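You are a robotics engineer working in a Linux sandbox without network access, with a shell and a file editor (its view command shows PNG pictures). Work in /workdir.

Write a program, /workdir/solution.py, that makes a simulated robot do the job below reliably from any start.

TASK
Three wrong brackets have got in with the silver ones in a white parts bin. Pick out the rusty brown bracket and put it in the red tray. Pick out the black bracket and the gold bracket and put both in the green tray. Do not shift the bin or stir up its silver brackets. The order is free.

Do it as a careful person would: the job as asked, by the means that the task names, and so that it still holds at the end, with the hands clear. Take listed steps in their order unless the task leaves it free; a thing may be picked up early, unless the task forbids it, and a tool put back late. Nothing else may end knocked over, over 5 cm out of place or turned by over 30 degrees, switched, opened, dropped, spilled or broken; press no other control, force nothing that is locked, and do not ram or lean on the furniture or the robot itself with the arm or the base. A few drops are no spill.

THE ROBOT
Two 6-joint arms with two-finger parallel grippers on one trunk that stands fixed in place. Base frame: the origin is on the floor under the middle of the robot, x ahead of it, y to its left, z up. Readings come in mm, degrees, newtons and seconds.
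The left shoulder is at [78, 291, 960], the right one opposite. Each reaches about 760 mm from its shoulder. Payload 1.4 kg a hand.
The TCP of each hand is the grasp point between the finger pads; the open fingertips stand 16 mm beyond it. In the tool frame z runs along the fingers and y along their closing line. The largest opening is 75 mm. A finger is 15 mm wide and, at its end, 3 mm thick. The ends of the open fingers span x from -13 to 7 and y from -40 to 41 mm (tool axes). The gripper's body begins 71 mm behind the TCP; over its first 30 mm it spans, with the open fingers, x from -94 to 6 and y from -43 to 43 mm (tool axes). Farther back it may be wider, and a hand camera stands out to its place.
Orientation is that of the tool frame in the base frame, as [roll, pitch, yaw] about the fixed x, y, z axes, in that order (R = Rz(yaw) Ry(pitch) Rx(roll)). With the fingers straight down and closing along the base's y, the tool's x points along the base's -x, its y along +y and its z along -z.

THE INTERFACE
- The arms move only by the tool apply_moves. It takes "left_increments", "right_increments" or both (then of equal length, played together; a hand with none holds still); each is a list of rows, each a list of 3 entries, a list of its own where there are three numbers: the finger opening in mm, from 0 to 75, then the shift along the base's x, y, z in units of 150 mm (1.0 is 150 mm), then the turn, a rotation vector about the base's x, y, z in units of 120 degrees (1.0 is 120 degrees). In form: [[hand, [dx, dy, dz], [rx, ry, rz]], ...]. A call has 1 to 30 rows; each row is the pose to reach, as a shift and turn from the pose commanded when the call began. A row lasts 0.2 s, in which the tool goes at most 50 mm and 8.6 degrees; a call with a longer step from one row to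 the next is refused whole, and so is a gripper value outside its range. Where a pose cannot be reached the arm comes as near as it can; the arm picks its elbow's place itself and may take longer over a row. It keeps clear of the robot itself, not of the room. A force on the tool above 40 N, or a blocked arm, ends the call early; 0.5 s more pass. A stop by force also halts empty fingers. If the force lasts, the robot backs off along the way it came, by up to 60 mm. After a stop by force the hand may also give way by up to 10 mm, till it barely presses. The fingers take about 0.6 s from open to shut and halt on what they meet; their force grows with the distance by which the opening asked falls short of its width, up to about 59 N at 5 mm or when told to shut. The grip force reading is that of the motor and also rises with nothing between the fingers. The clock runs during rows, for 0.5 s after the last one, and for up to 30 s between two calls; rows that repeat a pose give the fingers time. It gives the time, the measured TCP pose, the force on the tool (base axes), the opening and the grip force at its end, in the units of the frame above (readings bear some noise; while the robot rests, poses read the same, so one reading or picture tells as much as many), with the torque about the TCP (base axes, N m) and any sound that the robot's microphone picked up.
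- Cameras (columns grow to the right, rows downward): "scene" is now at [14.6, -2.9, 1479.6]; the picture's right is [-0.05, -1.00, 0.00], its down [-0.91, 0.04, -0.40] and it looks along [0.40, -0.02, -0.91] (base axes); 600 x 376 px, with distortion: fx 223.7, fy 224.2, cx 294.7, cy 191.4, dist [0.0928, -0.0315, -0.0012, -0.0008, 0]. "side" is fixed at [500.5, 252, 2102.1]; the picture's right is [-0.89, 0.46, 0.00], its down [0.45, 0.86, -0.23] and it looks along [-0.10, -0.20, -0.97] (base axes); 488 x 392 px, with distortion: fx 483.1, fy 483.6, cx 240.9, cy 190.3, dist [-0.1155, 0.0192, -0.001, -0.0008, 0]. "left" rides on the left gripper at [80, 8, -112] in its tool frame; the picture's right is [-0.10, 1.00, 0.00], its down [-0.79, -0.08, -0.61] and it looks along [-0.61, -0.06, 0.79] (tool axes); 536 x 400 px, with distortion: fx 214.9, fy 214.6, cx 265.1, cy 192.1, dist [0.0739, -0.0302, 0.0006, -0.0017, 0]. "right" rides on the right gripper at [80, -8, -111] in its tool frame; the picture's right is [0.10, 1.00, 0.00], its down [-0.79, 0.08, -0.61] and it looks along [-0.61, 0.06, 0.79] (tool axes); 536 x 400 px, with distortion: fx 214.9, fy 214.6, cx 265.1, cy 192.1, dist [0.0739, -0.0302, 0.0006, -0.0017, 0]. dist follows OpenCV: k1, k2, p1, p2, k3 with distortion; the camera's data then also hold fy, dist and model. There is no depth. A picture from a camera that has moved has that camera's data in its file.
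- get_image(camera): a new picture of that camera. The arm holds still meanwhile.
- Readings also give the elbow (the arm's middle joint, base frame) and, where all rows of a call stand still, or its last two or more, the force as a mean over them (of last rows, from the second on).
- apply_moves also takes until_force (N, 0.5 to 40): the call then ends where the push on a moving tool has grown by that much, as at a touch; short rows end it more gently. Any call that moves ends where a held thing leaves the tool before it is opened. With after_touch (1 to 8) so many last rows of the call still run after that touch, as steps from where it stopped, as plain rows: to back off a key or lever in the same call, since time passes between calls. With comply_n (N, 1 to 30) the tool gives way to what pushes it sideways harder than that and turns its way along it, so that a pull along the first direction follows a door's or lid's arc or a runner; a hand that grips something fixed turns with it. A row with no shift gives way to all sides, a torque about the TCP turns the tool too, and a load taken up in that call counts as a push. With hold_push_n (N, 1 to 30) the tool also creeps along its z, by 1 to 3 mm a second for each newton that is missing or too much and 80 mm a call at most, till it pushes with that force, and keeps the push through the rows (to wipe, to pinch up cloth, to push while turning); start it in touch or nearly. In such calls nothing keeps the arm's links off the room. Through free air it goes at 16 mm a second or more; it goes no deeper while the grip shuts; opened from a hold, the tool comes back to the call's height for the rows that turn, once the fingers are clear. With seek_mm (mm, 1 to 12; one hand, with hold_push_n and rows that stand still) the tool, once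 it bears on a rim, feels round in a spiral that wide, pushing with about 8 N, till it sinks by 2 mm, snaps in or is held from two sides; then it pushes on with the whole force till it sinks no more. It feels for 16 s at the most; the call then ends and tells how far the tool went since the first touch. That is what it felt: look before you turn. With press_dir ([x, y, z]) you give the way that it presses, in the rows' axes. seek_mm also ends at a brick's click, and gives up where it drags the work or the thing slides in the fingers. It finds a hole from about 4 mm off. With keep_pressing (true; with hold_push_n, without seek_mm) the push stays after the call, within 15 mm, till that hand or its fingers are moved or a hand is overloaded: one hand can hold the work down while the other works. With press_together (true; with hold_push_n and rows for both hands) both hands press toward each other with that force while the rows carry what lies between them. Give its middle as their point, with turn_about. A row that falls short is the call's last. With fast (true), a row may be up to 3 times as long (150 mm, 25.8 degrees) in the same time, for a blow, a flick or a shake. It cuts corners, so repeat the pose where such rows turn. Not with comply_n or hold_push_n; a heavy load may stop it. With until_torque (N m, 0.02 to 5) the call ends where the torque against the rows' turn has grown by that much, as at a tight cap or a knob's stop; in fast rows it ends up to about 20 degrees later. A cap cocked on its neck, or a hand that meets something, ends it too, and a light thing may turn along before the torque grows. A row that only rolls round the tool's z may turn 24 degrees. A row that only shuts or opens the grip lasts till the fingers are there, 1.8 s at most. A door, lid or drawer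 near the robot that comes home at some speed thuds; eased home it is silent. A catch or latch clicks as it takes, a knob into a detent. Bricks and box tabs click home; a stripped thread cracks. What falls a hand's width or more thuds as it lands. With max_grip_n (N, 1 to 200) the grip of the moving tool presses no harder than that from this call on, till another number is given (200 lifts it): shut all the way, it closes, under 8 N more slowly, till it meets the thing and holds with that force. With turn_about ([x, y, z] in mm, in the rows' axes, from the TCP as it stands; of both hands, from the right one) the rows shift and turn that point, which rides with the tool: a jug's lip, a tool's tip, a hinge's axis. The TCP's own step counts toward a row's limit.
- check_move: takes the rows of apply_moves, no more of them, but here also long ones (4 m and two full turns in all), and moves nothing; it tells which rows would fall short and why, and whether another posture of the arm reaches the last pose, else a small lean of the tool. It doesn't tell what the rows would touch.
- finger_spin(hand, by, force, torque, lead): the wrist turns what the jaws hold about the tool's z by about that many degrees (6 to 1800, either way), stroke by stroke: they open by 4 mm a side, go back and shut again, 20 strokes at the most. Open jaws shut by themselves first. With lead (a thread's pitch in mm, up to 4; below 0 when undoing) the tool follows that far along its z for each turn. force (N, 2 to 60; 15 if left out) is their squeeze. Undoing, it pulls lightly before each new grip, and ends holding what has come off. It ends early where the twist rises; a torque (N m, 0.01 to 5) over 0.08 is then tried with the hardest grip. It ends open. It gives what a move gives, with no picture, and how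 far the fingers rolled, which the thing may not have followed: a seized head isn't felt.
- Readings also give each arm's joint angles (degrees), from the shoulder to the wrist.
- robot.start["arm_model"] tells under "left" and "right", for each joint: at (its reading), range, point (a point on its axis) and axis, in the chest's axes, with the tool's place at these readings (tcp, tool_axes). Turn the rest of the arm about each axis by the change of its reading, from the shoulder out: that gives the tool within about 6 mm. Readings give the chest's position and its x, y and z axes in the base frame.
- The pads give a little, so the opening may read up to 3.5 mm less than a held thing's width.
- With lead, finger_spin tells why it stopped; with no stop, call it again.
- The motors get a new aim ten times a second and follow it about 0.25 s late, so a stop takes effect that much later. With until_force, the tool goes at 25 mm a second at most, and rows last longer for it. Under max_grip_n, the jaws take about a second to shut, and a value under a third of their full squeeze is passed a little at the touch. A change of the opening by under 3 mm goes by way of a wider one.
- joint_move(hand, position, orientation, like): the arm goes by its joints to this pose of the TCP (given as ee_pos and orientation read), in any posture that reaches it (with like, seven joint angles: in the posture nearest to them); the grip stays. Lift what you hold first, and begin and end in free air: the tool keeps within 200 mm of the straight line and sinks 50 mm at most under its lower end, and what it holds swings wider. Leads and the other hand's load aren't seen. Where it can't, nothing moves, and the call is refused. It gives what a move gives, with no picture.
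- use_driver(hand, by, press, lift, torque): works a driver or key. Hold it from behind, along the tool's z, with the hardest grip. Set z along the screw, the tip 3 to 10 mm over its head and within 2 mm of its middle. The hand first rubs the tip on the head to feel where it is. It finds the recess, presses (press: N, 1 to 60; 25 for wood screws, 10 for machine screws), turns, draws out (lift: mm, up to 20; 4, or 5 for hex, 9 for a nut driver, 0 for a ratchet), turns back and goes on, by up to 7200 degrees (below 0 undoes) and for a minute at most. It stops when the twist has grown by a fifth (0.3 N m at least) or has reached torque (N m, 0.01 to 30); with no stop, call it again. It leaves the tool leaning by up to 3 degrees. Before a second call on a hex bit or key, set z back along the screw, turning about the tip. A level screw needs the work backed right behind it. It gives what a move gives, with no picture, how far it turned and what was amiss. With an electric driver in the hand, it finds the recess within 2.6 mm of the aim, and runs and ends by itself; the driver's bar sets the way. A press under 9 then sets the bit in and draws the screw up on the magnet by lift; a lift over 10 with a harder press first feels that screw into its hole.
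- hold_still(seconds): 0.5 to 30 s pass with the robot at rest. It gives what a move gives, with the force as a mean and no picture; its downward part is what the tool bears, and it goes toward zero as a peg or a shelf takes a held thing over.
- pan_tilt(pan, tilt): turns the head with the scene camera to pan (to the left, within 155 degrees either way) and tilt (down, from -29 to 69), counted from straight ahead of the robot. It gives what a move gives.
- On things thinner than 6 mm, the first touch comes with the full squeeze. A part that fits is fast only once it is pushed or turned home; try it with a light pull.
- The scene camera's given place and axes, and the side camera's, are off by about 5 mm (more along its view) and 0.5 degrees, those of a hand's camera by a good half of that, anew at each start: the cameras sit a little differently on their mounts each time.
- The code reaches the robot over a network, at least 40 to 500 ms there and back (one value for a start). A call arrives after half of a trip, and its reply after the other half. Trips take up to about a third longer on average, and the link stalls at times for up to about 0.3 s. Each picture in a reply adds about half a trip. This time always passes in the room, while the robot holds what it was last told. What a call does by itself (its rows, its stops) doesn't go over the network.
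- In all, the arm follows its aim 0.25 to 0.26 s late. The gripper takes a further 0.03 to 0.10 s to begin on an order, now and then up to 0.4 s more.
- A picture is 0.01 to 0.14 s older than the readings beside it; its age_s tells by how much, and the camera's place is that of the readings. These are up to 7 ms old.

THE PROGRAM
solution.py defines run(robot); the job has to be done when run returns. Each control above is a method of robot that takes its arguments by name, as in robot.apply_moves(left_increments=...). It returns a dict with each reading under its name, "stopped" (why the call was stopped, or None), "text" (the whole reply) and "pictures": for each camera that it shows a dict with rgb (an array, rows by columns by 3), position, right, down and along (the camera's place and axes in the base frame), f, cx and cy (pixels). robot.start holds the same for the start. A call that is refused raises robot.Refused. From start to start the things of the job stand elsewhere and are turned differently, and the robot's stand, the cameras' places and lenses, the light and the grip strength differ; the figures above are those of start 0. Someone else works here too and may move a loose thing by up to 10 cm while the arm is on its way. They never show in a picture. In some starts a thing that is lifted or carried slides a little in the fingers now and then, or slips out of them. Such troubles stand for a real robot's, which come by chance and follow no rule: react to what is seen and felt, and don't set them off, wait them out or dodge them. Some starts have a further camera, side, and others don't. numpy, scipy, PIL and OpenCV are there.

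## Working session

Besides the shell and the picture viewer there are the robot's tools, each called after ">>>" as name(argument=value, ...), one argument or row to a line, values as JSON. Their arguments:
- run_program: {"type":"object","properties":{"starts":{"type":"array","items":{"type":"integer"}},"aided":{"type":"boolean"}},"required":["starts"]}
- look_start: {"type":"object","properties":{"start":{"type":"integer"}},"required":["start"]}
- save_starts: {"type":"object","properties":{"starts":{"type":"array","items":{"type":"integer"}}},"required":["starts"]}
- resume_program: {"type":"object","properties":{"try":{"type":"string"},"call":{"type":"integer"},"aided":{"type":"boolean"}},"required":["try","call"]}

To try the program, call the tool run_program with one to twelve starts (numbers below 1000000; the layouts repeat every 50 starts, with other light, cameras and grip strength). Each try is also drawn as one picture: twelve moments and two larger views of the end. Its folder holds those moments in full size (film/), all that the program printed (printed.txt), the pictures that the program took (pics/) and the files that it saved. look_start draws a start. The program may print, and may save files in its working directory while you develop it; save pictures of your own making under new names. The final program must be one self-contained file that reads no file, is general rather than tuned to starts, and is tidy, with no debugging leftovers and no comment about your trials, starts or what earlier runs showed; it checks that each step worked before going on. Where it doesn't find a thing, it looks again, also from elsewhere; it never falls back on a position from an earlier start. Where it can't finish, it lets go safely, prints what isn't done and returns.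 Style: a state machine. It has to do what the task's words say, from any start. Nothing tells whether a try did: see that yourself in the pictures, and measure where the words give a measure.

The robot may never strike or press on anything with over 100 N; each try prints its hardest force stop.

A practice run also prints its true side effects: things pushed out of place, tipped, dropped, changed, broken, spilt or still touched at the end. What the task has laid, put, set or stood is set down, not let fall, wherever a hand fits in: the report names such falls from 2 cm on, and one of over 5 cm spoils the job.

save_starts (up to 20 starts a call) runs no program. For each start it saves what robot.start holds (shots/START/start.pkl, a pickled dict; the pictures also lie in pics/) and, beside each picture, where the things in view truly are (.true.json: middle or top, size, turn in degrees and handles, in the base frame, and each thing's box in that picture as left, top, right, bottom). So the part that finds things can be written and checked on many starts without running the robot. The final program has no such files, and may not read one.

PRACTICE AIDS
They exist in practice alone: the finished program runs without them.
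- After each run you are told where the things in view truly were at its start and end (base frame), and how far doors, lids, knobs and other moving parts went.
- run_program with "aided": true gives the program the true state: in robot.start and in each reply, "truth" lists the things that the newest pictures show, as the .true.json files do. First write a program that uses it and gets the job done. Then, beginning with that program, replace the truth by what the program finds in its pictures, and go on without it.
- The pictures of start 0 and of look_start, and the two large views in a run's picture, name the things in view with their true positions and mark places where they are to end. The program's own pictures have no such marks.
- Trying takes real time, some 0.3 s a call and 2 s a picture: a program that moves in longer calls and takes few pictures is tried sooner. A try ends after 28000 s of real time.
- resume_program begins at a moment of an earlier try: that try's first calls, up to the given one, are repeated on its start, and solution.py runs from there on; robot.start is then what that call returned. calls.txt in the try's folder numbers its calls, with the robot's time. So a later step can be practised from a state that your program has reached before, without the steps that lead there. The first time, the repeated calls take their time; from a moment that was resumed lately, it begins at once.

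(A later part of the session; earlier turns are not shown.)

```bash
cd /workdir; awk '/FAULT drop black/{f=1} f' runs/042_start148/trace.txt | grep -v "q=0\|in bin\|in red\|in green\|in table: \[\]" | cut -c1-150 | grep -v "move left to.*8[89][0-9]\.[0-9]\]" | head -40
```

```text
  FAULT drop black row 5 of 18 
[95 t=220.3] recover black left w=0.0
[96 t=222.2] choose black left w=23.3
[96 t=222.2] scout black left w=23.3
[96 t=222.2] locate black left w=23.3
      black in table: [(621, 0.68, [469.8, 104.8, 784.5], -24, 1.0), (451, 0.45, [466.0, 106.3, 784.5], -24, 1.0)]
[98 t=228.0] approach black left w=23.3
      98 move left to [466.5 108.5 833.1] err [-0.2  0.1 -2.3 -0.1 -0.2  0.0] trail [-0.09, 0.42, -0.2, 0.58, -0.04, 0.31]
[99 t=236.7] confirm black left w=23.3
      black in table: [(253, 0.41, [462.5, 108.8, 787.0], 156, 0.0)]
[100 t=236.7] approach black left w=23.3
      102 move left to [462.6 113.5 835.7] err [ 1.7 -0.4  2.6 -0.1 -0.6 -0.0] trail [-0.11, 0.84, 0.12, 0.15, -0.14, 0.29]
[103 t=246.8] confirm black left w=30.8
      black in table: [(468, 0.62, [464.3, 107.6, 784.5], 146, 1.0), (426, 0.53, [462.0, 108.3, 784.5], 148, 1.0), (359, 0.4, [471.0, 103.8, 784.1], -
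[104 t=246.8] grasp black left w=30.8
      104 move left to [464.4 112.2 812.7] err [-1.1 -0.7 -0.8 -0.1  0.3 -0.2] trail [0.13, 0.42, 0.27, -0.27, 0.14, 0.36]
    steer table 11.0 True [-1.1 -0.7 -0.8 -0.1  0.3 -0.2]
      105 move left to [464.4 112.2 801.7] err [ 0.6  1.3  0.3  0.1 -0.1 -0.0] trail [0.06, 0.55, 0.28, -0.27, 0.12, 0.52]
    steer table 0 True [ 0.6  1.3  0.3  0.1 -0.1 -0.0]
[108 t=256.6] choose black left w=30.8
[109 t=259.7] scout black left w=31.1
[110 t=261.7] locate black left w=23.0
      black in table: [(302, 0.33, [465.5, 88.6, 784.5], -4, 1.0), (175, 0.1, [470.0, 85.6, 784.5], 144, 1.0), (208, 0.15, [457.3, 83.3, 784.5], 50, 1
      black in table: [(334, 0.48, [457.3, 93.8, 784.5], 154, 1.0), (316, 0.43, [456.5, 93.8, 784.5], 156, 1.0)]
      114 move left to [426.9  27.8 952.7] err [ 1.1  0.6  0.7  0.0 -0.0  0.0] trail [0.32, 0.26, 0.5, -0.28, -0.02, 0.49]
      116 move left to [409.9  33.9 908.9] err [ 0.5 -0.1  1.4  0.1 -0.1  0.0] trail [0.22, -0.71, 0.55, -0.47, 0.01, 0.4]
      118 move left to [418.7  20.9 951.9] err [ 0.1 -0.5  0.8 -0.1  0.1  0.1] trail [0.25, 0.15, 0.64, -0.43, 0.21, 0.3]
      127 move left to [485.1 240.0 915.1] err [ 0.4 -1.0 -1.6 -0.3  0.1 -0.1] trail [0.24, -0.81, 0.15, 0.05, 0.15, 0.5]
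      130 move left to [439.8 256.0 903.0] err [-0.1  1.2  1.5  0.1 -0.2 -0.0] trail [0.14, -0.44, 0.18, -0.18, -0.0, 0.66]
      black in table: [(43, 0.08, [485.5, 78.1, 787.0], 122, 0.0)]
      black in table: [(95, 0.21, [279.0, 144.8, 787.0], 82, 0.0), (88, 0.2, [279.0, 142.6, 787.0], 78, 0.0)]
      160 move left to [ 406.4 -167.5  900.0] err [ 0.0  1.1 -2.6  0.1  0.2  0.1] trail [0.26, -0.74, -0.28, 0.16, 0.22, 0.26]
      164 move left to [ 414.9 -168.8  903.0] err [-0.2  0.3 -2.0  0.1  0.0  0.0] trail [-0.09, -0.5, -0.46, 0.44, -0.07, 0.31]
      166 move left to [ 407.4 -174.6  916.8] err [-0.1  1.2 -3.8  0.4  0.2  0.0] trail [0.26, -0.78, -0.23, -0.01, 0.13, 0.4]
[168 t=464.6] choose black left w=23.0
      168 move left to [ 281.4  362.2 1020.0] err [ 1.7  0.7  2.8  0.2 -0.2 -0.0] trail [-0.14, -0.84, 0.69, -0.02, -0.04, 0.36]
[169 t=474.0] scout black right w=22.8
      169 move right to [453.0 186.4 893.4] err [ 1.6  2.4  2.6  0.4 -0.3  0.1] trail [0.18, 0.26, 0.61, -0.2, -0.05, 0.24]
[171 t=481.2] locate black right w=22.8
      171 move right to [465.6  62.5 894.7] err [ 2.3 -0.9  0.4  0.2 -0.3 -0.1] trail [-0.02, -0.76, -0.09, 0.4, 0.09, 0.29]
```

```bash
cd /workdir; ls; ls src dev; cat build.sh; wc -l src/*
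```

```text
build.sh
dev
final_24.py.txt
pics
runs
shots
solution.py
src
src_35
src_40
src_ok13
src_ok15
src_ok19
src_ok22
src_ok37
src_old3
start0
view
dev:
an1.py
an2.py
an3.py
an4.py
an5.py
an6.py
binviews.pkl
cast.py
cast2.py
cast3.py
cmpg.py
cviews.pkl
data.py
diff.pkl
drift.py
ds.pkl
ed.py
err.pkl
err1.py
err2.py
err3.py
ev.log
ev1.py
ev2.py
ev3.py
ev4.py
ev5.py
ev6.py
evf.py
evf.txt
evg.py
evg_new2_table_0.pkl
evg_new2_table_1.pkl
evg_new3_table_0.pkl
evg_new3_table_1.pkl
evg_new4_table_0.pkl
evg_new4_table_1.pkl
evg_new5_bin_0.pkl
evg_new5_bin_1.pkl
evg_new5_green_0.pkl
evg_new5_green_1.pkl
evg_new5_table_0.pkl
evg_new5_table_1.pkl
evg_new6_bin_0.pkl
evg_new6_bin_1.pkl
evg_new_green_0.pkl
evg_new_green_1.pkl
evg_new_table_0.pkl
evg_new_table_1.pkl
evg_old_bin_0.pkl
evg_old_bin_1.pkl
evg_old_green_0.pkl
evg_old_green_1.pkl
evg_old_table_0.pkl
evg_old_table_1.pkl
evx.py
evy.py
evz.py
f_old.py.txt
fault_block.py
fault_desync.py
fault_move.py
fault_slip.py
files.pkl
fing.pkl
gl.py
gnorm.pkl
gp.py
gslip.pkl
kin.py
lib.py
main.py
mkg.py
mkviews.py
mont.py
probe_head.py
reach.py
reach.txt
runev.sh
show.py
showd.py
showt.py
sum.py
t10.py
t11.py
t12.py
t13.py
t14.py
t15.py
t16.py
t17.py
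t18.py
t19.py
t2.py
t20.py
t21.py
t22.py
t23.py
t3.py
t30.py
t4.py
t40.py
t41.py
t42.py
t5.py
t6.py
t7.py
t8.py
t9.py
tr.py
trail.pkl
trail.py
truths.py
v0.py
views.py
wb.py
wb2.py
wb3.py
wb4.py
wb5.py
wba.pkl
wba.txt
wbb.pkl

src:
a_geometry.py
b_models.py
c_view.py
d_arm.py
e_find.py
f_bracket.py
g_plan.py
h_job.py
z_dev.py
#!/bin/bash
# build.sh dev [fault file] | final
cd /workdir
cat src/[a-y]_*.py > solution.py
if [ "$1" = dev ]; then cat src/z_dev.py $2 >> solution.py; fi
python -c "import ast;ast.parse(open('solution.py').read())" && wc -l solution.py
  106 src/a_geometry.py
  121 src/b_models.py
  147 src/c_view.py
  226 src/d_arm.py
   96 src/e_find.py
  139 src/f_bracket.py
  125 src/g_plan.py
  418 src/h_job.py
  104 src/z_dev.py
 1482 total
```

```bash
cd /workdir; cat src/h_job.py
```

```text
# ------------------------------------------------------------------------------------- the job

NEAR, FAR = (130, 150, 175, 200, 230), (260, 300)      # distances from which a hand camera looks
OVER, HOVER = 34.0, 11.0        # stops above a grip: over the walls, and with the fingertips over the bracket
PARKED = pose((230, 0, 0)) @ turn("y", -15) @ DOWN      # a hand at rest, from the axis of its arm
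OPENINGS = (23, 19)             # of the fingers round a bracket, the roomiest first
ATTEMPTS, AIMS = 8, 4           # limits to the tries at one bracket, and to the approaches within a try
BLOCKS, SURVEYS = 8, 6          # limits to stopped moves and to surveys


@dataclass(eq=False)
class Bracket:
    """What is known of one of the wrong brackets."""
    colour: str
    tray: str
    ground: str = "bin"             # what it was last known to be in or on
    pose: np.ndarray = None         # in the frame of that ground
    eye: np.ndarray = None          # from where it was seen there
    laid: bool = False              # set down in its tray, or past being taken up there again
    seen_after: int = None          # how many picks had been made when it was last seen in its tray
    snagged: bool = False           # it has begun its way down past the tray's rim, and not come through
    attempts: int = 0
    failures: Counter = field(default_factory=Counter)      # by arm; a mishap counts as half a one


class Job:
    """The state machine: each state is a method that returns the next one, or None at the end."""

    def __init__(self, robot):
        self.robot = robot
        self.arms = [Arm(robot, side) for side in ("left", "right")]
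        self.arm = None                     # the arm at work; the other one is parked
        self.front = robot.start["head pan, tilt"][0]       # direction of the work from the robot
        self.places = {}                    # poses of the bin and the trays
        self.measured = set()               # those of them that the arm at work has measured
        self.mistaken = []                  # points where a container was sought in vain
        self.brackets = [Bracket(colour, tray) for colour, tray in DESTINATION.items()]
        self.bracket = self.grip = self.release = None      # the work in hand
        self.surveys = self.aims = self.picks = self.blocks = 0

    def run(self):
        state = self.survey
        while state is not None and self.blocks < BLOCKS + 2:
            try:
                state = state()
            except Slipped:
                state = self.recover
            except (Blocked, self.robot.Refused):
                self.blocks += 1
                state = self.back_off if self.blocks < BLOCKS else self.give_up
        for bracket in self.brackets:
            if bracket.seen_after is None:
                print(f"Not done: the {bracket.colour} bracket was not seen in the {bracket.tray} tray.")

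    # States

    def survey(self):
        """Find roughly where the bin and the trays stand."""
        self.surveys += 1
        for view in self.overviews():
            for name in [name for name in SHAPES if name not in self.places]:
                spotted = spot_bins(view, self.spot(0, 0), 350) if name == "bin" else spot_trays(view, name)
                for frame in reversed(spotted):
                    if sum(length(frame[:3, 3] - point) < 30 for point in self.mistaken) < len(self.arms):
                        self.places[name] = frame
            if "bin" in self.places:
                self.front = heading(self.places["bin"][:3, 3])
            if len(self.places) == len(SHAPES):
                return self.choose
        self.mistaken.clear()
        return self.choose

    def choose(self):
        """Take on the next bracket, with the arm that is best placed for it.

        A bracket is done with when it has been seen in its tray since the last pick.
        """
        if len(self.places) < len(SHAPES) and self.surveys < SURVEYS:
            return self.survey
        waiting = [bracket for bracket in self.brackets
                   if bracket.seen_after != self.picks and bracket.attempts < ATTEMPTS
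                   and {"bin", bracket.tray, bracket.ground} <= {"table", *self.places}]
        if not waiting:
            return self.finish
        self.bracket = bracket = min(waiting, key=lambda bracket: bracket.laid)
        bracket.attempts, self.aims = bracket.attempts + 1, 0
        ends = np.array([self.whereabouts(bracket)[:2, 3], self.places[bracket.tray][:2, 3]])
        self.use(min(self.arms, key=lambda arm: (int(bracket.failures[arm]), arm.dazzled,
                                                 length(ends - arm.points[0, :2]).max())))
        return self.scout

    def scout(self):
        """Let the arm's own camera measure the bin, and the tray that is to take the bracket."""
        arm, bracket = self.arm, self.bracket
        self.rise()
        arm.set_opening(OPENINGS[0])
        if arm.aligned or self.visit("bin", FAR):
            if bracket.laid or bracket.tray in self.measured or self.visit(bracket.tray):
                return self.locate
        bracket.failures[arm] += 1
        return self.choose

    def locate(self):
        """Look for the bracket where it was last known to be, then ever farther from there."""
        bracket = self.bracket
        for name, patch in self.hiding_places():
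            for view in self.views(name, patch):
                ground = Ground(view, name, patch, self.places)
                for other in self.brackets:
                    if other is not bracket and other.ground == name != "table":
                        self.seek(other, ground)
                if self.seek(bracket, ground):
                    return self.choose if bracket.laid else self.approach
            if name not in ("table", *self.places):
                return self.choose
        bracket.failures[self.arm] += 1
        bracket.attempts, bracket.seen_after = bracket.attempts + 2, None
        return self.choose

    def approach(self):
        """Plan a grip, and bring the open fingers over the bracket.

        One that has fallen into its own tray is taken up to be set down properly, if there is room.
        """
        arm, bracket = self.arm, self.bracket
        self.aims += 1
        if self.aims > AIMS:
            return self.choose
        planned, home = self.whereabouts(bracket), bracket.ground == bracket.tray
        openings = OPENINGS if bracket.ground in SHAPES else (31, *OPENINGS)
        self.grip = plan_grip(arm, planned, self.places, self.neighbours(), openings, least_gap=3 if home else 0)
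        if self.grip is None or self.plan_release() is None:
            if home:
                bracket.laid, bracket.seen_after = True, self.picks
            else:
                bracket.failures[arm] += 1
            return self.choose
        arm.set_opening(self.grip.opening)
        self.travel(raised(planned @ self.grip.relative, OVER))
        return self.confirm

    def confirm(self):
        """See from close by that the bracket lies as planned; if not, plan anew.

        From this low a wall may hide it, or a reflection discolour it; then the sight from above stands.
        """
        bracket, view = self.bracket, self.arm.look()
        planned, walled = self.whereabouts(bracket), bracket.ground in SHAPES
        if not self.measure(view, bracket.ground):
            return self.choose
        if length(self.whereabouts(bracket)[:3, 3] - planned[:3, 3]) > 10:
            return self.approach
        ground = Ground(view, bracket.ground, on_table(planned), self.places, radius=30)
        seen = ground.find(bracket.colour, strictness=2.4 if walled else 0.5)
        if seen is None:
            return self.grasp
        along, across, _ = np.abs((seen - bracket.pose)[:3, 3] @ turn("z", heading(bracket.pose[:3, 0]))[:3, :3])
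        if walled and along < 16 and across < 3.5:
            return self.grasp
        if not walled and max(along, across) < 5 and abs(seen[:3, 0] @ planned[:3, 0]) > 0.95:
            bracket.pose[:2, 3] = seen[:2, 3]
            return self.grasp
        corrected = perch((bracket.eye, bracket.pose), (ground.eye, seen)) if walled else seen
        if corrected is None:
            return self.choose
        bracket.pose = corrected
        return self.approach

    def grasp(self):
        """Lower the fingers round the bracket and close them."""
        arm, bracket = self.arm, self.bracket
        goal = bracket.pose @ self.grip.relative
        if (self.steer(bracket.ground, goal, HOVER, (3, 1.4, 4)) > (5, 2, 6)).any():
            return self.back_off
        # If the bracket lies on others, the fingers come to rest early, and close there.
        if (self.steer(bracket.ground, goal, 0, (4, 2.5, 2)) > (7, 3.5, HOVER)).any():
            return self.back_off
        arm.set_opening(0)
        if not EMPTY < arm.width < 17.5:
            arm.set_opening(self.grip.opening)
            return self.choose
        arm.load = inverse(self.grip.relative)
        self.picks += 1
        return self.deliver

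    def deliver(self):
        """Carry the bracket to just above a free spot in its tray."""
        bracket, trusted = self.bracket, False
        for _ in range(3):
            tray = self.places[bracket.tray]
            self.release = self.plan_release()
            if self.release is None:
                bracket.failures[self.arm] += 1
                break
            self.travel(raised(tray @ self.release, OVER))
            if (self.steer(bracket.tray, self.release, OVER, (3, 3, 5)) < (5, 5, 8)).all() or trusted:
                return self.set_down
            if not self.visit(bracket.tray, FAR):
                break
            trusted = length(self.places[bracket.tray][:3, 3] - tray[:3, 3]) < 10
        return self.put_back

    def set_down(self):
        """Lower the bracket past the tray's rim to its floor, and let it go."""
        arm, bracket = self.arm, self.bracket
        goal = self.places[bracket.tray] @ self.release
        bracket.snagged = True
        for height in (9, 0):
            arm.move(raised(goal, height), pace=8, learn=False)
            if arm.pose[2, 3] > goal[2, 3] + 16:
                raise Blocked
        bracket.snagged = False
        self.measure(arm.look(), bracket.tray)
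        if length((self.places[bracket.tray] @ self.release - goal)[:2, 3]) > 12:
            return self.deliver
        bracket.ground, bracket.pose, bracket.laid = bracket.tray, self.release @ arm.load, True
        self.let_go()
        return self.locate

    def put_back(self):
        """Lay the bracket down where it was taken from."""
        bracket = self.bracket
        goal = bracket.pose @ self.grip.relative
        self.travel(raised(self.frame(bracket.ground) @ goal, OVER))
        self.steer(bracket.ground, goal, OVER, (3, 2, 5))
        self.arm.move(raised(self.frame(bracket.ground) @ goal, 2), pace=8, learn=False)
        self.let_go()
        return self.choose

    def recover(self):
        """Note where the bracket slipped out of the fingers, so that the search begins there."""
        self.bracket.ground, self.bracket.pose = "table", self.arm.pose @ self.arm.load
        self.let_go()
        return self.choose

    def back_off(self):
        """Lift the hand clear after a move has gone amiss. The same arm gets a second try, but no third."""
        arm, bracket = self.arm, self.bracket
        if arm is None or bracket is None:
            return self.choose
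        bracket.failures[arm] += 0.5
        self.rise()
        arm.settle()
        return self.choose if arm.load is None else self.deliver if bracket.failures[arm] % 1 else self.put_back

    def give_up(self):
        """Lower a held bracket straight down to whatever lies below it, and let it go there."""
        arm = self.arm
        if arm is not None and arm.load is not None:
            below = [rim_level(name) - SHAPES[name].depth for name, frame in self.places.items()
                     if (np.abs((inverse(frame) @ arm.pose)[:2, 3]) < SHAPES[name].outer).all()]
            height = lowest(arm.pose, arm.extent()) - max(below, default=TABLE_Z)
            with contextlib.suppress(Blocked):
                arm.move(raised(arm.pose, 2 - height), pace=8, learn=False)
            self.let_go()
        return self.finish

    def finish(self):
        """Take both hands clear."""
        self.use(None)

    # What is where

    def frame(self, ground):
        return self.places[ground] if ground in SHAPES else np.eye(4)

    def whereabouts(self, bracket):
        return self.frame(bracket.ground) @ (np.eye(4) if bracket.pose is None else bracket.pose)

    def neighbours(self):
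        """Points of the other brackets, as far as they have been seen."""
        known = [other for other in self.brackets if other is not self.bracket and other.pose is not None
                 and other.ground in (*self.places, "table")]
        return np.reshape([carry(self.whereabouts(other), BRACKET_POINTS) for other in known], (-1, 3))

    def spot(self, ahead, aside):
        """A point of the table, counted from where the bin may be expected."""
        return carry(turn("z", self.front), [[450 + ahead, aside, TABLE_Z]])[0]

    def hiding_places(self):
        """The containers and some patches of table, in order of distance from where the bracket last was."""
        last = on_table(self.whereabouts(self.bracket))
        places = [(length(frame[:2, 3] - last[:2, 3]) - 60, name, frame) for name, frame in self.places.items()]
        places += [(0, "table", last)] + [(120, "table", last @ turn("z", yaw) @ pose((110, 0, 0)) @ turn("z", -yaw))
                                          for yaw in range(0, 360, 60)]
        return [(name, frame) for _, name, frame in sorted(places, key=lambda place: place[0])]

    def seek(self, bracket, ground):
        """Note where a bracket lies, if it shows on this ground."""
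        seen = ground.find(bracket.colour)
        if seen is not None:
            bracket.ground, bracket.pose, bracket.eye = ground.name, seen, ground.eye
            bracket.laid &= ground.name == bracket.tray
            bracket.seen_after = self.picks if bracket.laid else None
        return seen is not None

    def plan_release(self):
        """Brackets that share a tray get one half of it each, as long as that works."""
        bracket = self.bracket
        shared = sum(other.tray == bracket.tray for other in self.brackets) > 1
        for spots in ((-21, 21), (0,)) if shared and not bracket.snagged else ((0,),):
            release = plan_release(self.arm, self.grip, self.whereabouts(bracket), bracket.tray, self.places,
                                   self.neighbours(), spots)
            if release is not None:
                return release
        return None

    # Moves

    def use(self, chosen):
        """Set one arm to work, or none, and park the rest high and to their own sides."""
        if chosen is not self.arm:
            self.measured.clear()
        if self.arm is not None:
            self.rise()
        for arm in self.arms:
            bearing = arm.bearing(self.spot(0, 0)) + (50 if arm.side == "left" else -50)
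            rest = pose((*arm.points[0, :2], TABLE_Z + 240)) @ turn("z", bearing) @ PARKED
            if arm is not chosen and length(arm.pose[:3, 3] - rest[:3, 3]) > 25:
                arm.move(rest)
        self.arm = chosen

    def rise(self):
        """Lift the hand straight up to the travel level."""
        missing = CLEAR_Z - lowest(self.arm.pose, self.arm.extent())
        if missing > 4:
            self.arm.move(raised(self.arm.pose, missing), pace=15)

    def travel(self, target):
        """Go to a pose by way of the travel level."""
        self.rise()
        self.arm.move(raised(target, max(CLEAR_Z - lowest(target, self.arm.extent()), 0)), target)

    def steer(self, ground, goal, height, tolerance):
        """Bring the tool to a height over a goal, checking by camera; gives the miss along, across and up."""
        for _ in range(5):
            self.arm.move(raised(self.frame(ground) @ goal, height), pace=8)
            if ground in SHAPES and not self.measure(self.arm.look(), ground):
                return np.full(3, np.inf)
            miss = difference(self.arm.pose, raised(self.frame(ground) @ goal, height))[:3]
            resting = height == 0 and miss[2] > 5
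            miss = np.abs(miss @ turn("z", heading(self.arm.pose[:3, 1]) - 90)[:3, :3])
            if (miss < tolerance).all() or miss.max() > 12 or resting:
                break
        return miss

    def let_go(self):
        self.arm.load = None
        self.arm.set_opening(self.grip.opening)

    # Looks

    def overviews(self):
        """Views of the whole work place: from the head, then from the hands."""
        for pan in (0, 0, 45, -45):
            self.use(None)
            self.robot.pan_tilt(pan=self.front + pan, tilt=57.0)
            yield take_view(self.robot, "scene")
        for ahead, aside in itertools.product((0, 130), (270, -270, 0)):
            spot = self.spot(ahead, aside)
            self.use(min(self.arms, key=lambda arm: length(spot[:2] - arm.points[0, :2])))
            view = self.look("table", pose(spot), FAR, ())
            if view is not None:
                yield view

    def look(self, name, frame, distances, earlier):
        """Take the hand camera over a container or a patch of table; gives its view, or None."""
        arm = self.arm
        target = plan_look(arm, name, frame, distances, earlier, self.places)
        if target is None:
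            return None
        self.travel(target)
        view = arm.look()
        if arm.load is None and len(arm.finger_views) < 3:
            arm.calibrate(view)
        return arm.dress(view)

    def views(self, name, patch=None, distances=NEAR):
        """Views of a container, which is measured in each, or of a patch of table, from different sides.

        A container that doesn't show is sought from higher up and toward the robot, where the
        camera sees least; if that fails too, it is forgotten.
        """
        eyes, shown = [], False
        for attempt in range(4 if name in SHAPES else 2):
            aim, lost = self.places.get(name, patch), attempt > 0 and not shown
            if lost:
                aim = pose(turn("z", self.arm.bearing(aim[:3, 3]))[:3, 0] * -35 * (attempt - 1)) @ aim
            view = self.look(name, aim, FAR if lost else distances, eyes)
            if view is None:
                break
            eyes.append(view.eye)
            if self.measure(view, name):
                shown = True
                if length(self.places.get(name, patch)[:3, 3] - aim[:3, 3]) < 45:
                    yield view
        if eyes and not shown and self.arm.load is None:
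            self.mistaken.append(self.places.pop(name)[:3, 3])
            self.measured.discard(name)

    def visit(self, name, distances=NEAR):
        return next(self.views(name, None, distances), None) is not None

    def measure(self, view, name):
        """Update a container's place, and the arm's offsets, from a hand camera's view."""
        if name in SHAPES:
            frame = measure_container(view, name, self.places[name], 1.0 if self.arm.aligned else 5.0,
                                      name in self.measured)
            if frame is None:
                return False
            self.places[name] = self.arm.align(frame, rim_level(name))
            self.arm.dress(view)
            self.measured.add(name)
        return True


def run(robot):
    Job(robot).run()
```

```bash
cd /workdir; ./build.sh final; awk 'length>120' solution.py | wc -l; grep -n "open(\|pickle\|truth\|print(" solution.py; cat src/a_geometry.py src/b_models.py src/c_view.py
```

```text
1378 solution.py
0
1013:                print(f"Not done: the {bracket.colour} bracket was not seen in the {bracket.tray} tray.")
"""Sort three wrong brackets out of a parts bin and into two trays.

The head camera finds the bin and the trays. The hand cameras measure them, and the brackets,
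against the fingers themselves, because the arms' readings are several millimetres and degrees
off. Lengths are in mm, angles in degrees, and poses are 4 x 4 matrices in the base frame.
"""
import contextlib
import itertools
from collections import Counter
from dataclasses import dataclass, field

import cv2
import numpy as np
from scipy.optimize import least_squares
from scipy.spatial.transform import Rotation

TABLE_Z = 780.0
DESTINATION = {"rusty": "red", "gold": "green", "black": "green"}


# ------------------------------------------------------------------------------------ geometry

def pose(position=(0, 0, 0), axes=np.eye(3)):
    matrix = np.eye(4)
    matrix[:3, :3], matrix[:3, 3] = axes, position
    return matrix


def turn(axis, angle):
    """Turn about the axis "x", "y" or "z", as a pose."""
    return pose(axes=Rotation.from_euler(axis, angle, degrees=True).as_matrix())


def twist(step):
    """Pose from a shift and a rotation vector; several steps give several poses."""
    step = np.asarray(step, float)
    matrix = np.zeros(step.shape[:-1] + (4, 4))
    matrix[..., :3, :3] = Rotation.from_rotvec(step[..., 3:], degrees=True).as_matrix()
    matrix[..., :3, 3], matrix[..., 3, 3] = step[..., :3], 1
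    return matrix


def difference(end, start):
    """Shift and rotation vector, along the base's axes, that lead from start to end."""
    spin = Rotation.from_matrix(end[..., :3, :3] @ np.swapaxes(start[..., :3, :3], -1, -2))
    return np.concatenate([end[..., :3, 3] - start[..., :3, 3], spin.as_rotvec(degrees=True)], -1)


def stepped(start, step):
    """The reverse of difference."""
    matrix = twist(step)
    matrix[..., :3, :3] = matrix[..., :3, :3] @ start[..., :3, :3]
    matrix[..., :3, 3] += start[..., :3, 3]
    return matrix


def raised(start, height):
    return pose((0, 0, height)) @ start


def on_table(frame):
    """The point of the table under a pose, as a pose."""
    return pose((*frame[:2, 3], TABLE_Z))


def inverse(matrix):
    return np.linalg.inv(matrix)


def carry(matrix, points):
    """Points taken along by one pose or by each of several."""
    return np.asarray(points) @ np.swapaxes(matrix[..., :3, :3], -1, -2) + matrix[..., None, :3, 3]


def heading(vector):
    return float(np.degrees(np.arctan2(vector[1], vector[0])))


def length(vectors):
    return np.linalg.norm(vectors, axis=-1)


def grid(*values):
    return np.array(list(itertools.product(*values)), float)


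def rectangle(half, z):
    """Corners, counter-clockwise from above."""
    return np.array([[-1, -1, 1], [1, -1, 1], [1, 1, 1], [-1, 1, 1]]) * np.array([*half, z])


def along_edges(starts, ends, spacing, spare=0.06):
    """Evenly spaced points on line segments, with the segments' directions."""
    points, directions = [], []
    for start, end in zip(starts, ends):
        span = length(end - start)
        share = np.linspace(spare, 1 - spare, max(2, round(span / spacing)))[:, None]
        points.append(start + share * (end - start))
        directions.append(np.tile((end - start) / span, (len(share), 1)))
    return np.concatenate(points), np.concatenate(directions)


def around(corners, spacing):
    return along_edges(corners, np.roll(corners, -1, 0), spacing)


# -------------------------------------------------------------------------------------- shapes

@dataclass(frozen=True)
class Container:
    """An open box with its origin in the middle of its rim; the sizes are half widths."""
    outer: tuple
    inner: tuple
    floor: tuple
    depth: float
    height: float

    def wall_gap(self, points):
        """How far points, given in the box's frame, stay from its walls."""
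        across, z = np.abs(points[..., :2]), points[..., 2]
        share = np.clip(-z / self.depth, 0, 1)[..., None]
        cavity = (1 - share) * np.array(self.inner) + share * np.array(self.floor)
        outside = np.maximum((across - self.outer).max(-1), z)
        return np.maximum(outside, (cavity - across).min(-1))

    def shows(self, points, eye, margin=0.0):
        """Which points inside the box are seen from the eye through its opening."""
        share = np.clip(-points[..., 2] / (eye[..., 2] - points[..., 2]), 0, 1)[..., None]
        crossing = np.abs(points[..., :2] + share * (eye[..., :2] - points[..., :2]))
        return (crossing < np.array(self.inner) - margin).all(-1) | (points[..., 2] > 0)

    def hides(self, points, eye):
        """Which points on the table round the box it hides from the eye."""
        hidden = False
        for z in np.linspace(-self.height, 0, 6):
            share = np.clip((z - points[..., 2]) / (eye[..., 2] - points[..., 2]), 0, 1)[..., None]
            crossing = np.abs(points[..., :2] + share * (eye[..., :2] - points[..., :2]))
            hidden = hidden | (crossing < np.add(self.outer, 2)).all(-1)
        return hidden


BIN = Container(outer=(60.0, 63.05), inner=(54.25, 58.0), floor=(42.0, 45.5), depth=26.0, height=66.1)
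TRAY = Container(outer=(53.05, 37.85), inner=(49.5, 34.5), floor=(48.0, 33.0), depth=24.0, height=28.0)
TRAY_CORNER = 6.2
SHAPES = {"bin": BIN, "red": TRAY, "green": TRAY}
PLATE = np.array([160.0, 435.0, 859.0])      # front, side and top of the plate that carries the arms

# A finger in the tool frame: straight in front, and ever thicker and wider toward the hand.
FINGER_FRONT, FINGER_TIP = 7.0, 16.0
FINGER_THICKNESS = ([-45, -36, -28, -20, -14, -8, -4, 0, 4, 8, 12, 16],
                    [27.0, 17.8, 14.46, 11.16, 8.57, 6.72, 6.12, 5.39, 4.68, 3.97, 3.27, 2.51])
FINGER_BACK = ([-45, -20, -10, 0, 10, 16], [-60.0, -36.87, -28.45, -19.13, -10.21, -3.43])
FINGER_HOLLOW = ([-20, -10, 0, 10, 16], [1.4, 0.92, 0.17, 0.02, 0.06])
HAND_BODY = np.concatenate([grid(np.linspace(-94, 7, 8), np.linspace(-55, 55, 9), (-45, -70, -100)),
                            grid((50, 80, 108), (-30, 0, 30), (-92, -115, -140))])
DOWN = pose(axes=np.diag([-1.0, 1.0, -1.0]))


def finger_section(opening, side, z):
    """The four corners of a finger's cross section."""
    near = opening / 2
    return grid((np.interp(z, *FINGER_BACK), FINGER_FRONT),
                (side * near, side * (near + np.interp(z, *FINGER_THICKNESS))), (z,))


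def finger_points(opening):
    corners = np.array([finger_section(opening, side, z)
                        for side in (-1, 1) for z in np.arange(FINGER_TIP, -45, -4)])
    return np.concatenate([corners, (corners[:, :2] + corners[:, 2:]) / 2], 1).reshape(-1, 3)


def hand_points(opening):
    return np.concatenate([finger_points(opening), HAND_BODY])


def finger_outline(opening):
    """Points, directions and brightness steps of the fingers' edges as their camera sees them."""
    def front(z, side):
        return np.c_[np.full(len(z), FINGER_FRONT), side * (opening / 2 + np.interp(z, *FINGER_THICKNESS)), z]

    def back(z, side):
        return np.c_[np.interp(z, *FINGER_BACK), side * (opening / 2 + np.interp(z, *FINGER_HOLLOW)), z]

    points, directions = [], []
    for side in (-1, 1):
        z = np.linspace(14.5, -35, 34)
        points += [front(z, side), np.tile([FINGER_FRONT, side * (opening / 2 + 1.25), FINGER_TIP], (4, 1))]
        directions += [side * (front(z + 0.5, side) - front(z - 0.5, side)), np.tile([0, -1.0, 0], (4, 1))]
        if opening > 24:
            z = np.linspace(11, -19, 16)
            points.append(back(z, side))
            directions.append(side * (back(z - 0.5, side) - back(z + 0.5, side)))
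    points = np.concatenate(points)
    return points, np.concatenate(directions), -np.ones(len(points))


def bin_outline(eye):
    """The bin's edges that show from the eye; the rim is brighter than the inside and the walls."""
    rim, base = rectangle(BIN.outer, 0), rectangle(np.subtract(BIN.outer, 0.3), -BIN.height)
    facing = np.array([-eye[1], eye[0], eye[1], -eye[0]]) > np.tile(BIN.outer[::-1], 2) + 12
    parts = [(*around(rectangle(BIN.inner, 0), 4), -1)]
    for i in range(4):
        parts.append((*along_edges([rim[i]], [rim[i - 3]], 5), int(facing[i])))
        if facing[i]:
            parts.append((*along_edges([base[i]], [base[i - 3]], 5), 0))
        if facing[i] or facing[i - 1]:
            parts.append((*along_edges([rim[i]], [base[i]], 5), 0))
    points, directions, steps = zip(*parts)
    return np.concatenate(points), np.concatenate(directions), np.repeat(steps, [len(p) for p in points])


def tray_corners():
    arcs = np.radians(np.arange(-180, 180, 90)[:, None] + np.linspace(0, 90, 4))
    rounding = TRAY_CORNER * np.stack([np.cos(arcs), np.sin(arcs), 0 * arcs], -1)
    middles = [rectangle(np.subtract(TRAY.outer, TRAY_CORNER), z) for z in (-3.5, -TRAY.height)]
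    return (np.array(middles)[:, :, None] + rounding).reshape(-1, 3)


def tray_outline(eye):
    """The tray's silhouette from the eye, with its colour inside."""
    corners = tray_corners()
    shadow = (corners[:, :2] - eye[:2]) / (eye[2] - corners[:, 2:])
    hull = cv2.convexHull(shadow.astype(np.float32), clockwise=False, returnPoints=False)[:, 0]
    points, directions = around(corners[hull], 3)
    return points, directions, np.ones(len(points))


# ------------------------------------------------------------------------------------ pictures

ROOM_TINT = np.array([-0.025, 0, 0.03])     # the room is nearly grey: its red, green and blue over its green, as logs
TOE = 14.0      # with this added, pixel values go with a power of the light


def balanced(rgb, overview):
    """A picture's colours without the cast that its camera shows in an overview of the room."""
    room = np.asarray(overview["rgb"], np.float32)[::3, ::3].reshape(-1, 3)
    room = room[room.max(1) <= max(250, np.percentile(room.max(1), 5))]
    lit = np.log(room[room.mean(1) >= np.median(room.mean(1))] + TOE)
    cast = np.median(lit - lit[:, 1:2], 0) - ROOM_TINT
    return np.minimum((rgb + TOE) * np.exp(cast.max() - cast) - TOE, 255).astype(np.float32)


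def take_view(robot, camera):
    return View(robot.get_image(camera=camera)["pictures"][camera], robot.start["pictures"][camera])


class View:
    """A picture with its camera's lens and pose, and the pixels that the hand covers."""

    def __init__(self, picture, overview):
        rgb = np.asarray(picture["rgb"], np.float32)
        self.rgb, self.grey = balanced(rgb, overview), rgb.mean(2)
        self.blank = cv2.erode(self.grey, np.ones((5, 5))) > 243        # washed out by too much light
        self.size = np.array(self.grey.shape[::-1])
        self.focal = np.array([picture["f"], picture.get("fy", picture["f"])], float)
        self.centre = np.array([picture["cx"], picture["cy"]], float)
        self.distortion = np.array(picture.get("dist", np.zeros(5)), float)
        axes = Rotation.from_matrix(np.transpose([picture[key] for key in ("right", "down", "along")]))
        self.pose = pose(picture["position"], axes.as_matrix())
        self.covered = np.zeros(self.grey.shape, np.uint8)

    @property
    def eye(self):
        return self.pose[:3, 3]

    def pixels(self, points):
        """Pixels of points given in the camera's frame; what is far out of view stays out."""
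        x, y = np.moveaxis(points[..., :2] / np.maximum(points[..., 2:], 1e-3), -1, 0)
        k1, k2, p1, p2, k3 = self.distortion
        r = np.minimum(x * x + y * y, 3.0)
        scale = 1 + r * (k1 + r * (k2 + r * k3))
        bent = np.stack([x * scale + p2 * r, y * scale + p1 * r], -1)
        bent *= 1 + 2 * np.clip(p2 * x + p1 * y, -0.1, 0.1)[..., None]
        return np.clip(bent * self.focal + self.centre, -5000, 5000)

    def project(self, points, frame=np.eye(4)):
        return self.pixels(carry(inverse(self.pose) @ frame, points))

    def on_plane(self, pixels, z):
        """Where the rays through these pixels meet the level z."""
        lens = np.array([[self.focal[0], 0, self.centre[0]], [0, self.focal[1], self.centre[1]], [0, 0, 1]])
        flat = cv2.undistortPoints(np.asarray(pixels, float).reshape(-1, 1, 2), lens, self.distortion)[:, 0]
        rays = np.c_[flat, np.ones(len(flat))] @ self.pose[:3, :3].T
        return self.eye + rays * ((z - self.eye[2]) / np.minimum(rays[:, 2], -1e-3))[:, None]

    def sees(self, pixels, border=3):
        index = np.clip(np.round(pixels).astype(int), 0, self.size - 1)
        within = ((pixels >= border) & (pixels < self.size - border)).all(-1)
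        return within & (self.covered[index[..., 1], index[..., 0]] == 0)

    def cover(self, points):
        """Mark the convex hull of points, given in the camera's frame, as covered."""
        hull = cv2.convexHull(np.round(self.pixels(points)).astype(np.int32))
        cv2.fillConvexPoly(self.covered, hull, 1)
        cv2.polylines(self.covered, [hull], True, 1, 5)


def sample(image, pixels):
    """The image's values at rows of pixels."""
    pixels = pixels.astype(np.float32)
    return cv2.remap(image, pixels[..., 0], pixels[..., 1], cv2.INTER_CUBIC, borderMode=cv2.BORDER_REPLICATE)


def find_edges(image, pixels, normals, steps, reach):
    """Offset along each normal to the nearest clear edge of the expected sign, and its strength."""
    offsets = np.arange(-reach - 1, reach + 1.01, 0.5)
    line = pixels[:, None] + offsets[:, None] * normals[:, None]
    sideways = (normals @ [[0, 1], [-1, 0]])[:, None]
    profile = sum(sample(image, line + k * sideways) for k in (-1, 0, 1)) / 3
    slope, offsets = profile[:, 2:] - profile[:, :-2], offsets[1:-1]
    slope = np.where(steps[:, None] == 0, np.abs(slope), slope * steps[:, None])
    peaks = (slope[:, 1:-1] >= slope[:, :-2]) & (slope[:, 1:-1] > slope[:, 2:])
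    merit = np.where(peaks, slope[:, 1:-1], 0) * np.exp(-0.5 * (offsets[1:-1] / reach) ** 2)
    best = merit.argmax(1) + 1
    before, peak, after = (slope[np.arange(len(best)), best + k] for k in (-1, 0, 1))
    shift = offsets[best] + 0.25 * (before - after) / np.minimum(before - 2 * peak + after, -1e-6)
    return shift, np.where(merit.max(1) > 0, peak, 0)


def outline_normals(view, frame, outline):
    """Pixels of an outline's points, and the directions across it in the picture."""
    points, directions, _ = outline
    pixels = view.pixels(carry(frame, points))
    tangents = view.pixels(carry(frame, points + directions / 2)) - pixels
    return pixels, tangents @ [[0, -1], [1, 0]] / np.maximum(length(tangents), 1e-6)[:, None]


def sweep_outline(view, image, frame, outline, trials, contrast):
    """How well an outline lies on edges after each of many small steps from its pose."""
    (points, _, steps), normals = outline, outline_normals(view, frame, outline)[1]
    pixels, image = view.pixels(carry(frame @ twist(trials), points)), cv2.GaussianBlur(image, (0, 0), 1)
    rise = np.tanh((sample(image, pixels + 2 * normals) - sample(image, pixels - 2 * normals)) / contrast)
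    return np.where(view.sees(pixels), np.where(steps == 0, np.abs(rise), rise * steps), 0.3).mean(1)


def match_outline(view, image, frame, outline, reach, contrast):
    """Pair an outline's points with edges: the points, edge pixels, normals and weights."""
    (points, _, steps), (pixels, normals) = outline, outline_normals(view, frame, outline)
    seen = view.sees(pixels) & ((steps != 0) | (reach <= 3))      # an edge of unknown sign has to be near
    if not seen.any():
        return points[seen], pixels[seen], normals[seen], np.zeros(0)
    shift, strength = find_edges(image, pixels[seen], normals[seen], steps[seen], reach)
    weights = np.where(strength > contrast / 5, np.minimum(strength / contrast, 1), 0)
    return points[seen], pixels[seen] + shift[:, None] * normals[seen], normals[seen], weights


def fit_outlines(sightings, frame_at, spread, reaches, contrast, step=np.zeros(6)):
    """Find the step that lays outlines on their edges; spread tells how large it may well be.

    A sighting is a view, its image and a function that gives the outline for an eye; frame_at
    turns steps into the outline's pose in the camera's frame. Also gives the quality of the fit:
    the share of the outline that ended on edges.
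    """
    def misses(steps):
        frames = frame_at(steps)
        return np.concatenate([((view.pixels(carry(frames, points)) - targets) * normals).sum(-1)
                               for view, (points, targets, normals, _) in matches], -1)

    stiffness, nudges = 2 / np.square(spread), np.vstack([np.zeros(6), 0.01 * np.eye(6)])
    for reach in reaches:
        frame = frame_at(step)
        matches = [(view, match_outline(view, image, frame, outline(inverse(frame)[:3, 3]), reach, contrast))
                   for view, image, outline in sightings]
        weights = np.concatenate([match[3] for _, match in matches])
        if np.count_nonzero(weights) < 20:
            return step, 0.0
        for _ in range(4):
            now, *nudged = misses(step + nudges)
            slopes = (nudged - now) / 0.01
            trusted = slopes * weights / (1 + (now * 4 / reach) ** 2)
            step = step - np.linalg.solve(trusted @ slopes.T + np.diag(stiffness), trusted @ now + stiffness * step)
    return step, float(np.sum((weights > 0) * np.exp(-(misses(step) / 0.8) ** 2)) / max(len(weights), 70))
```

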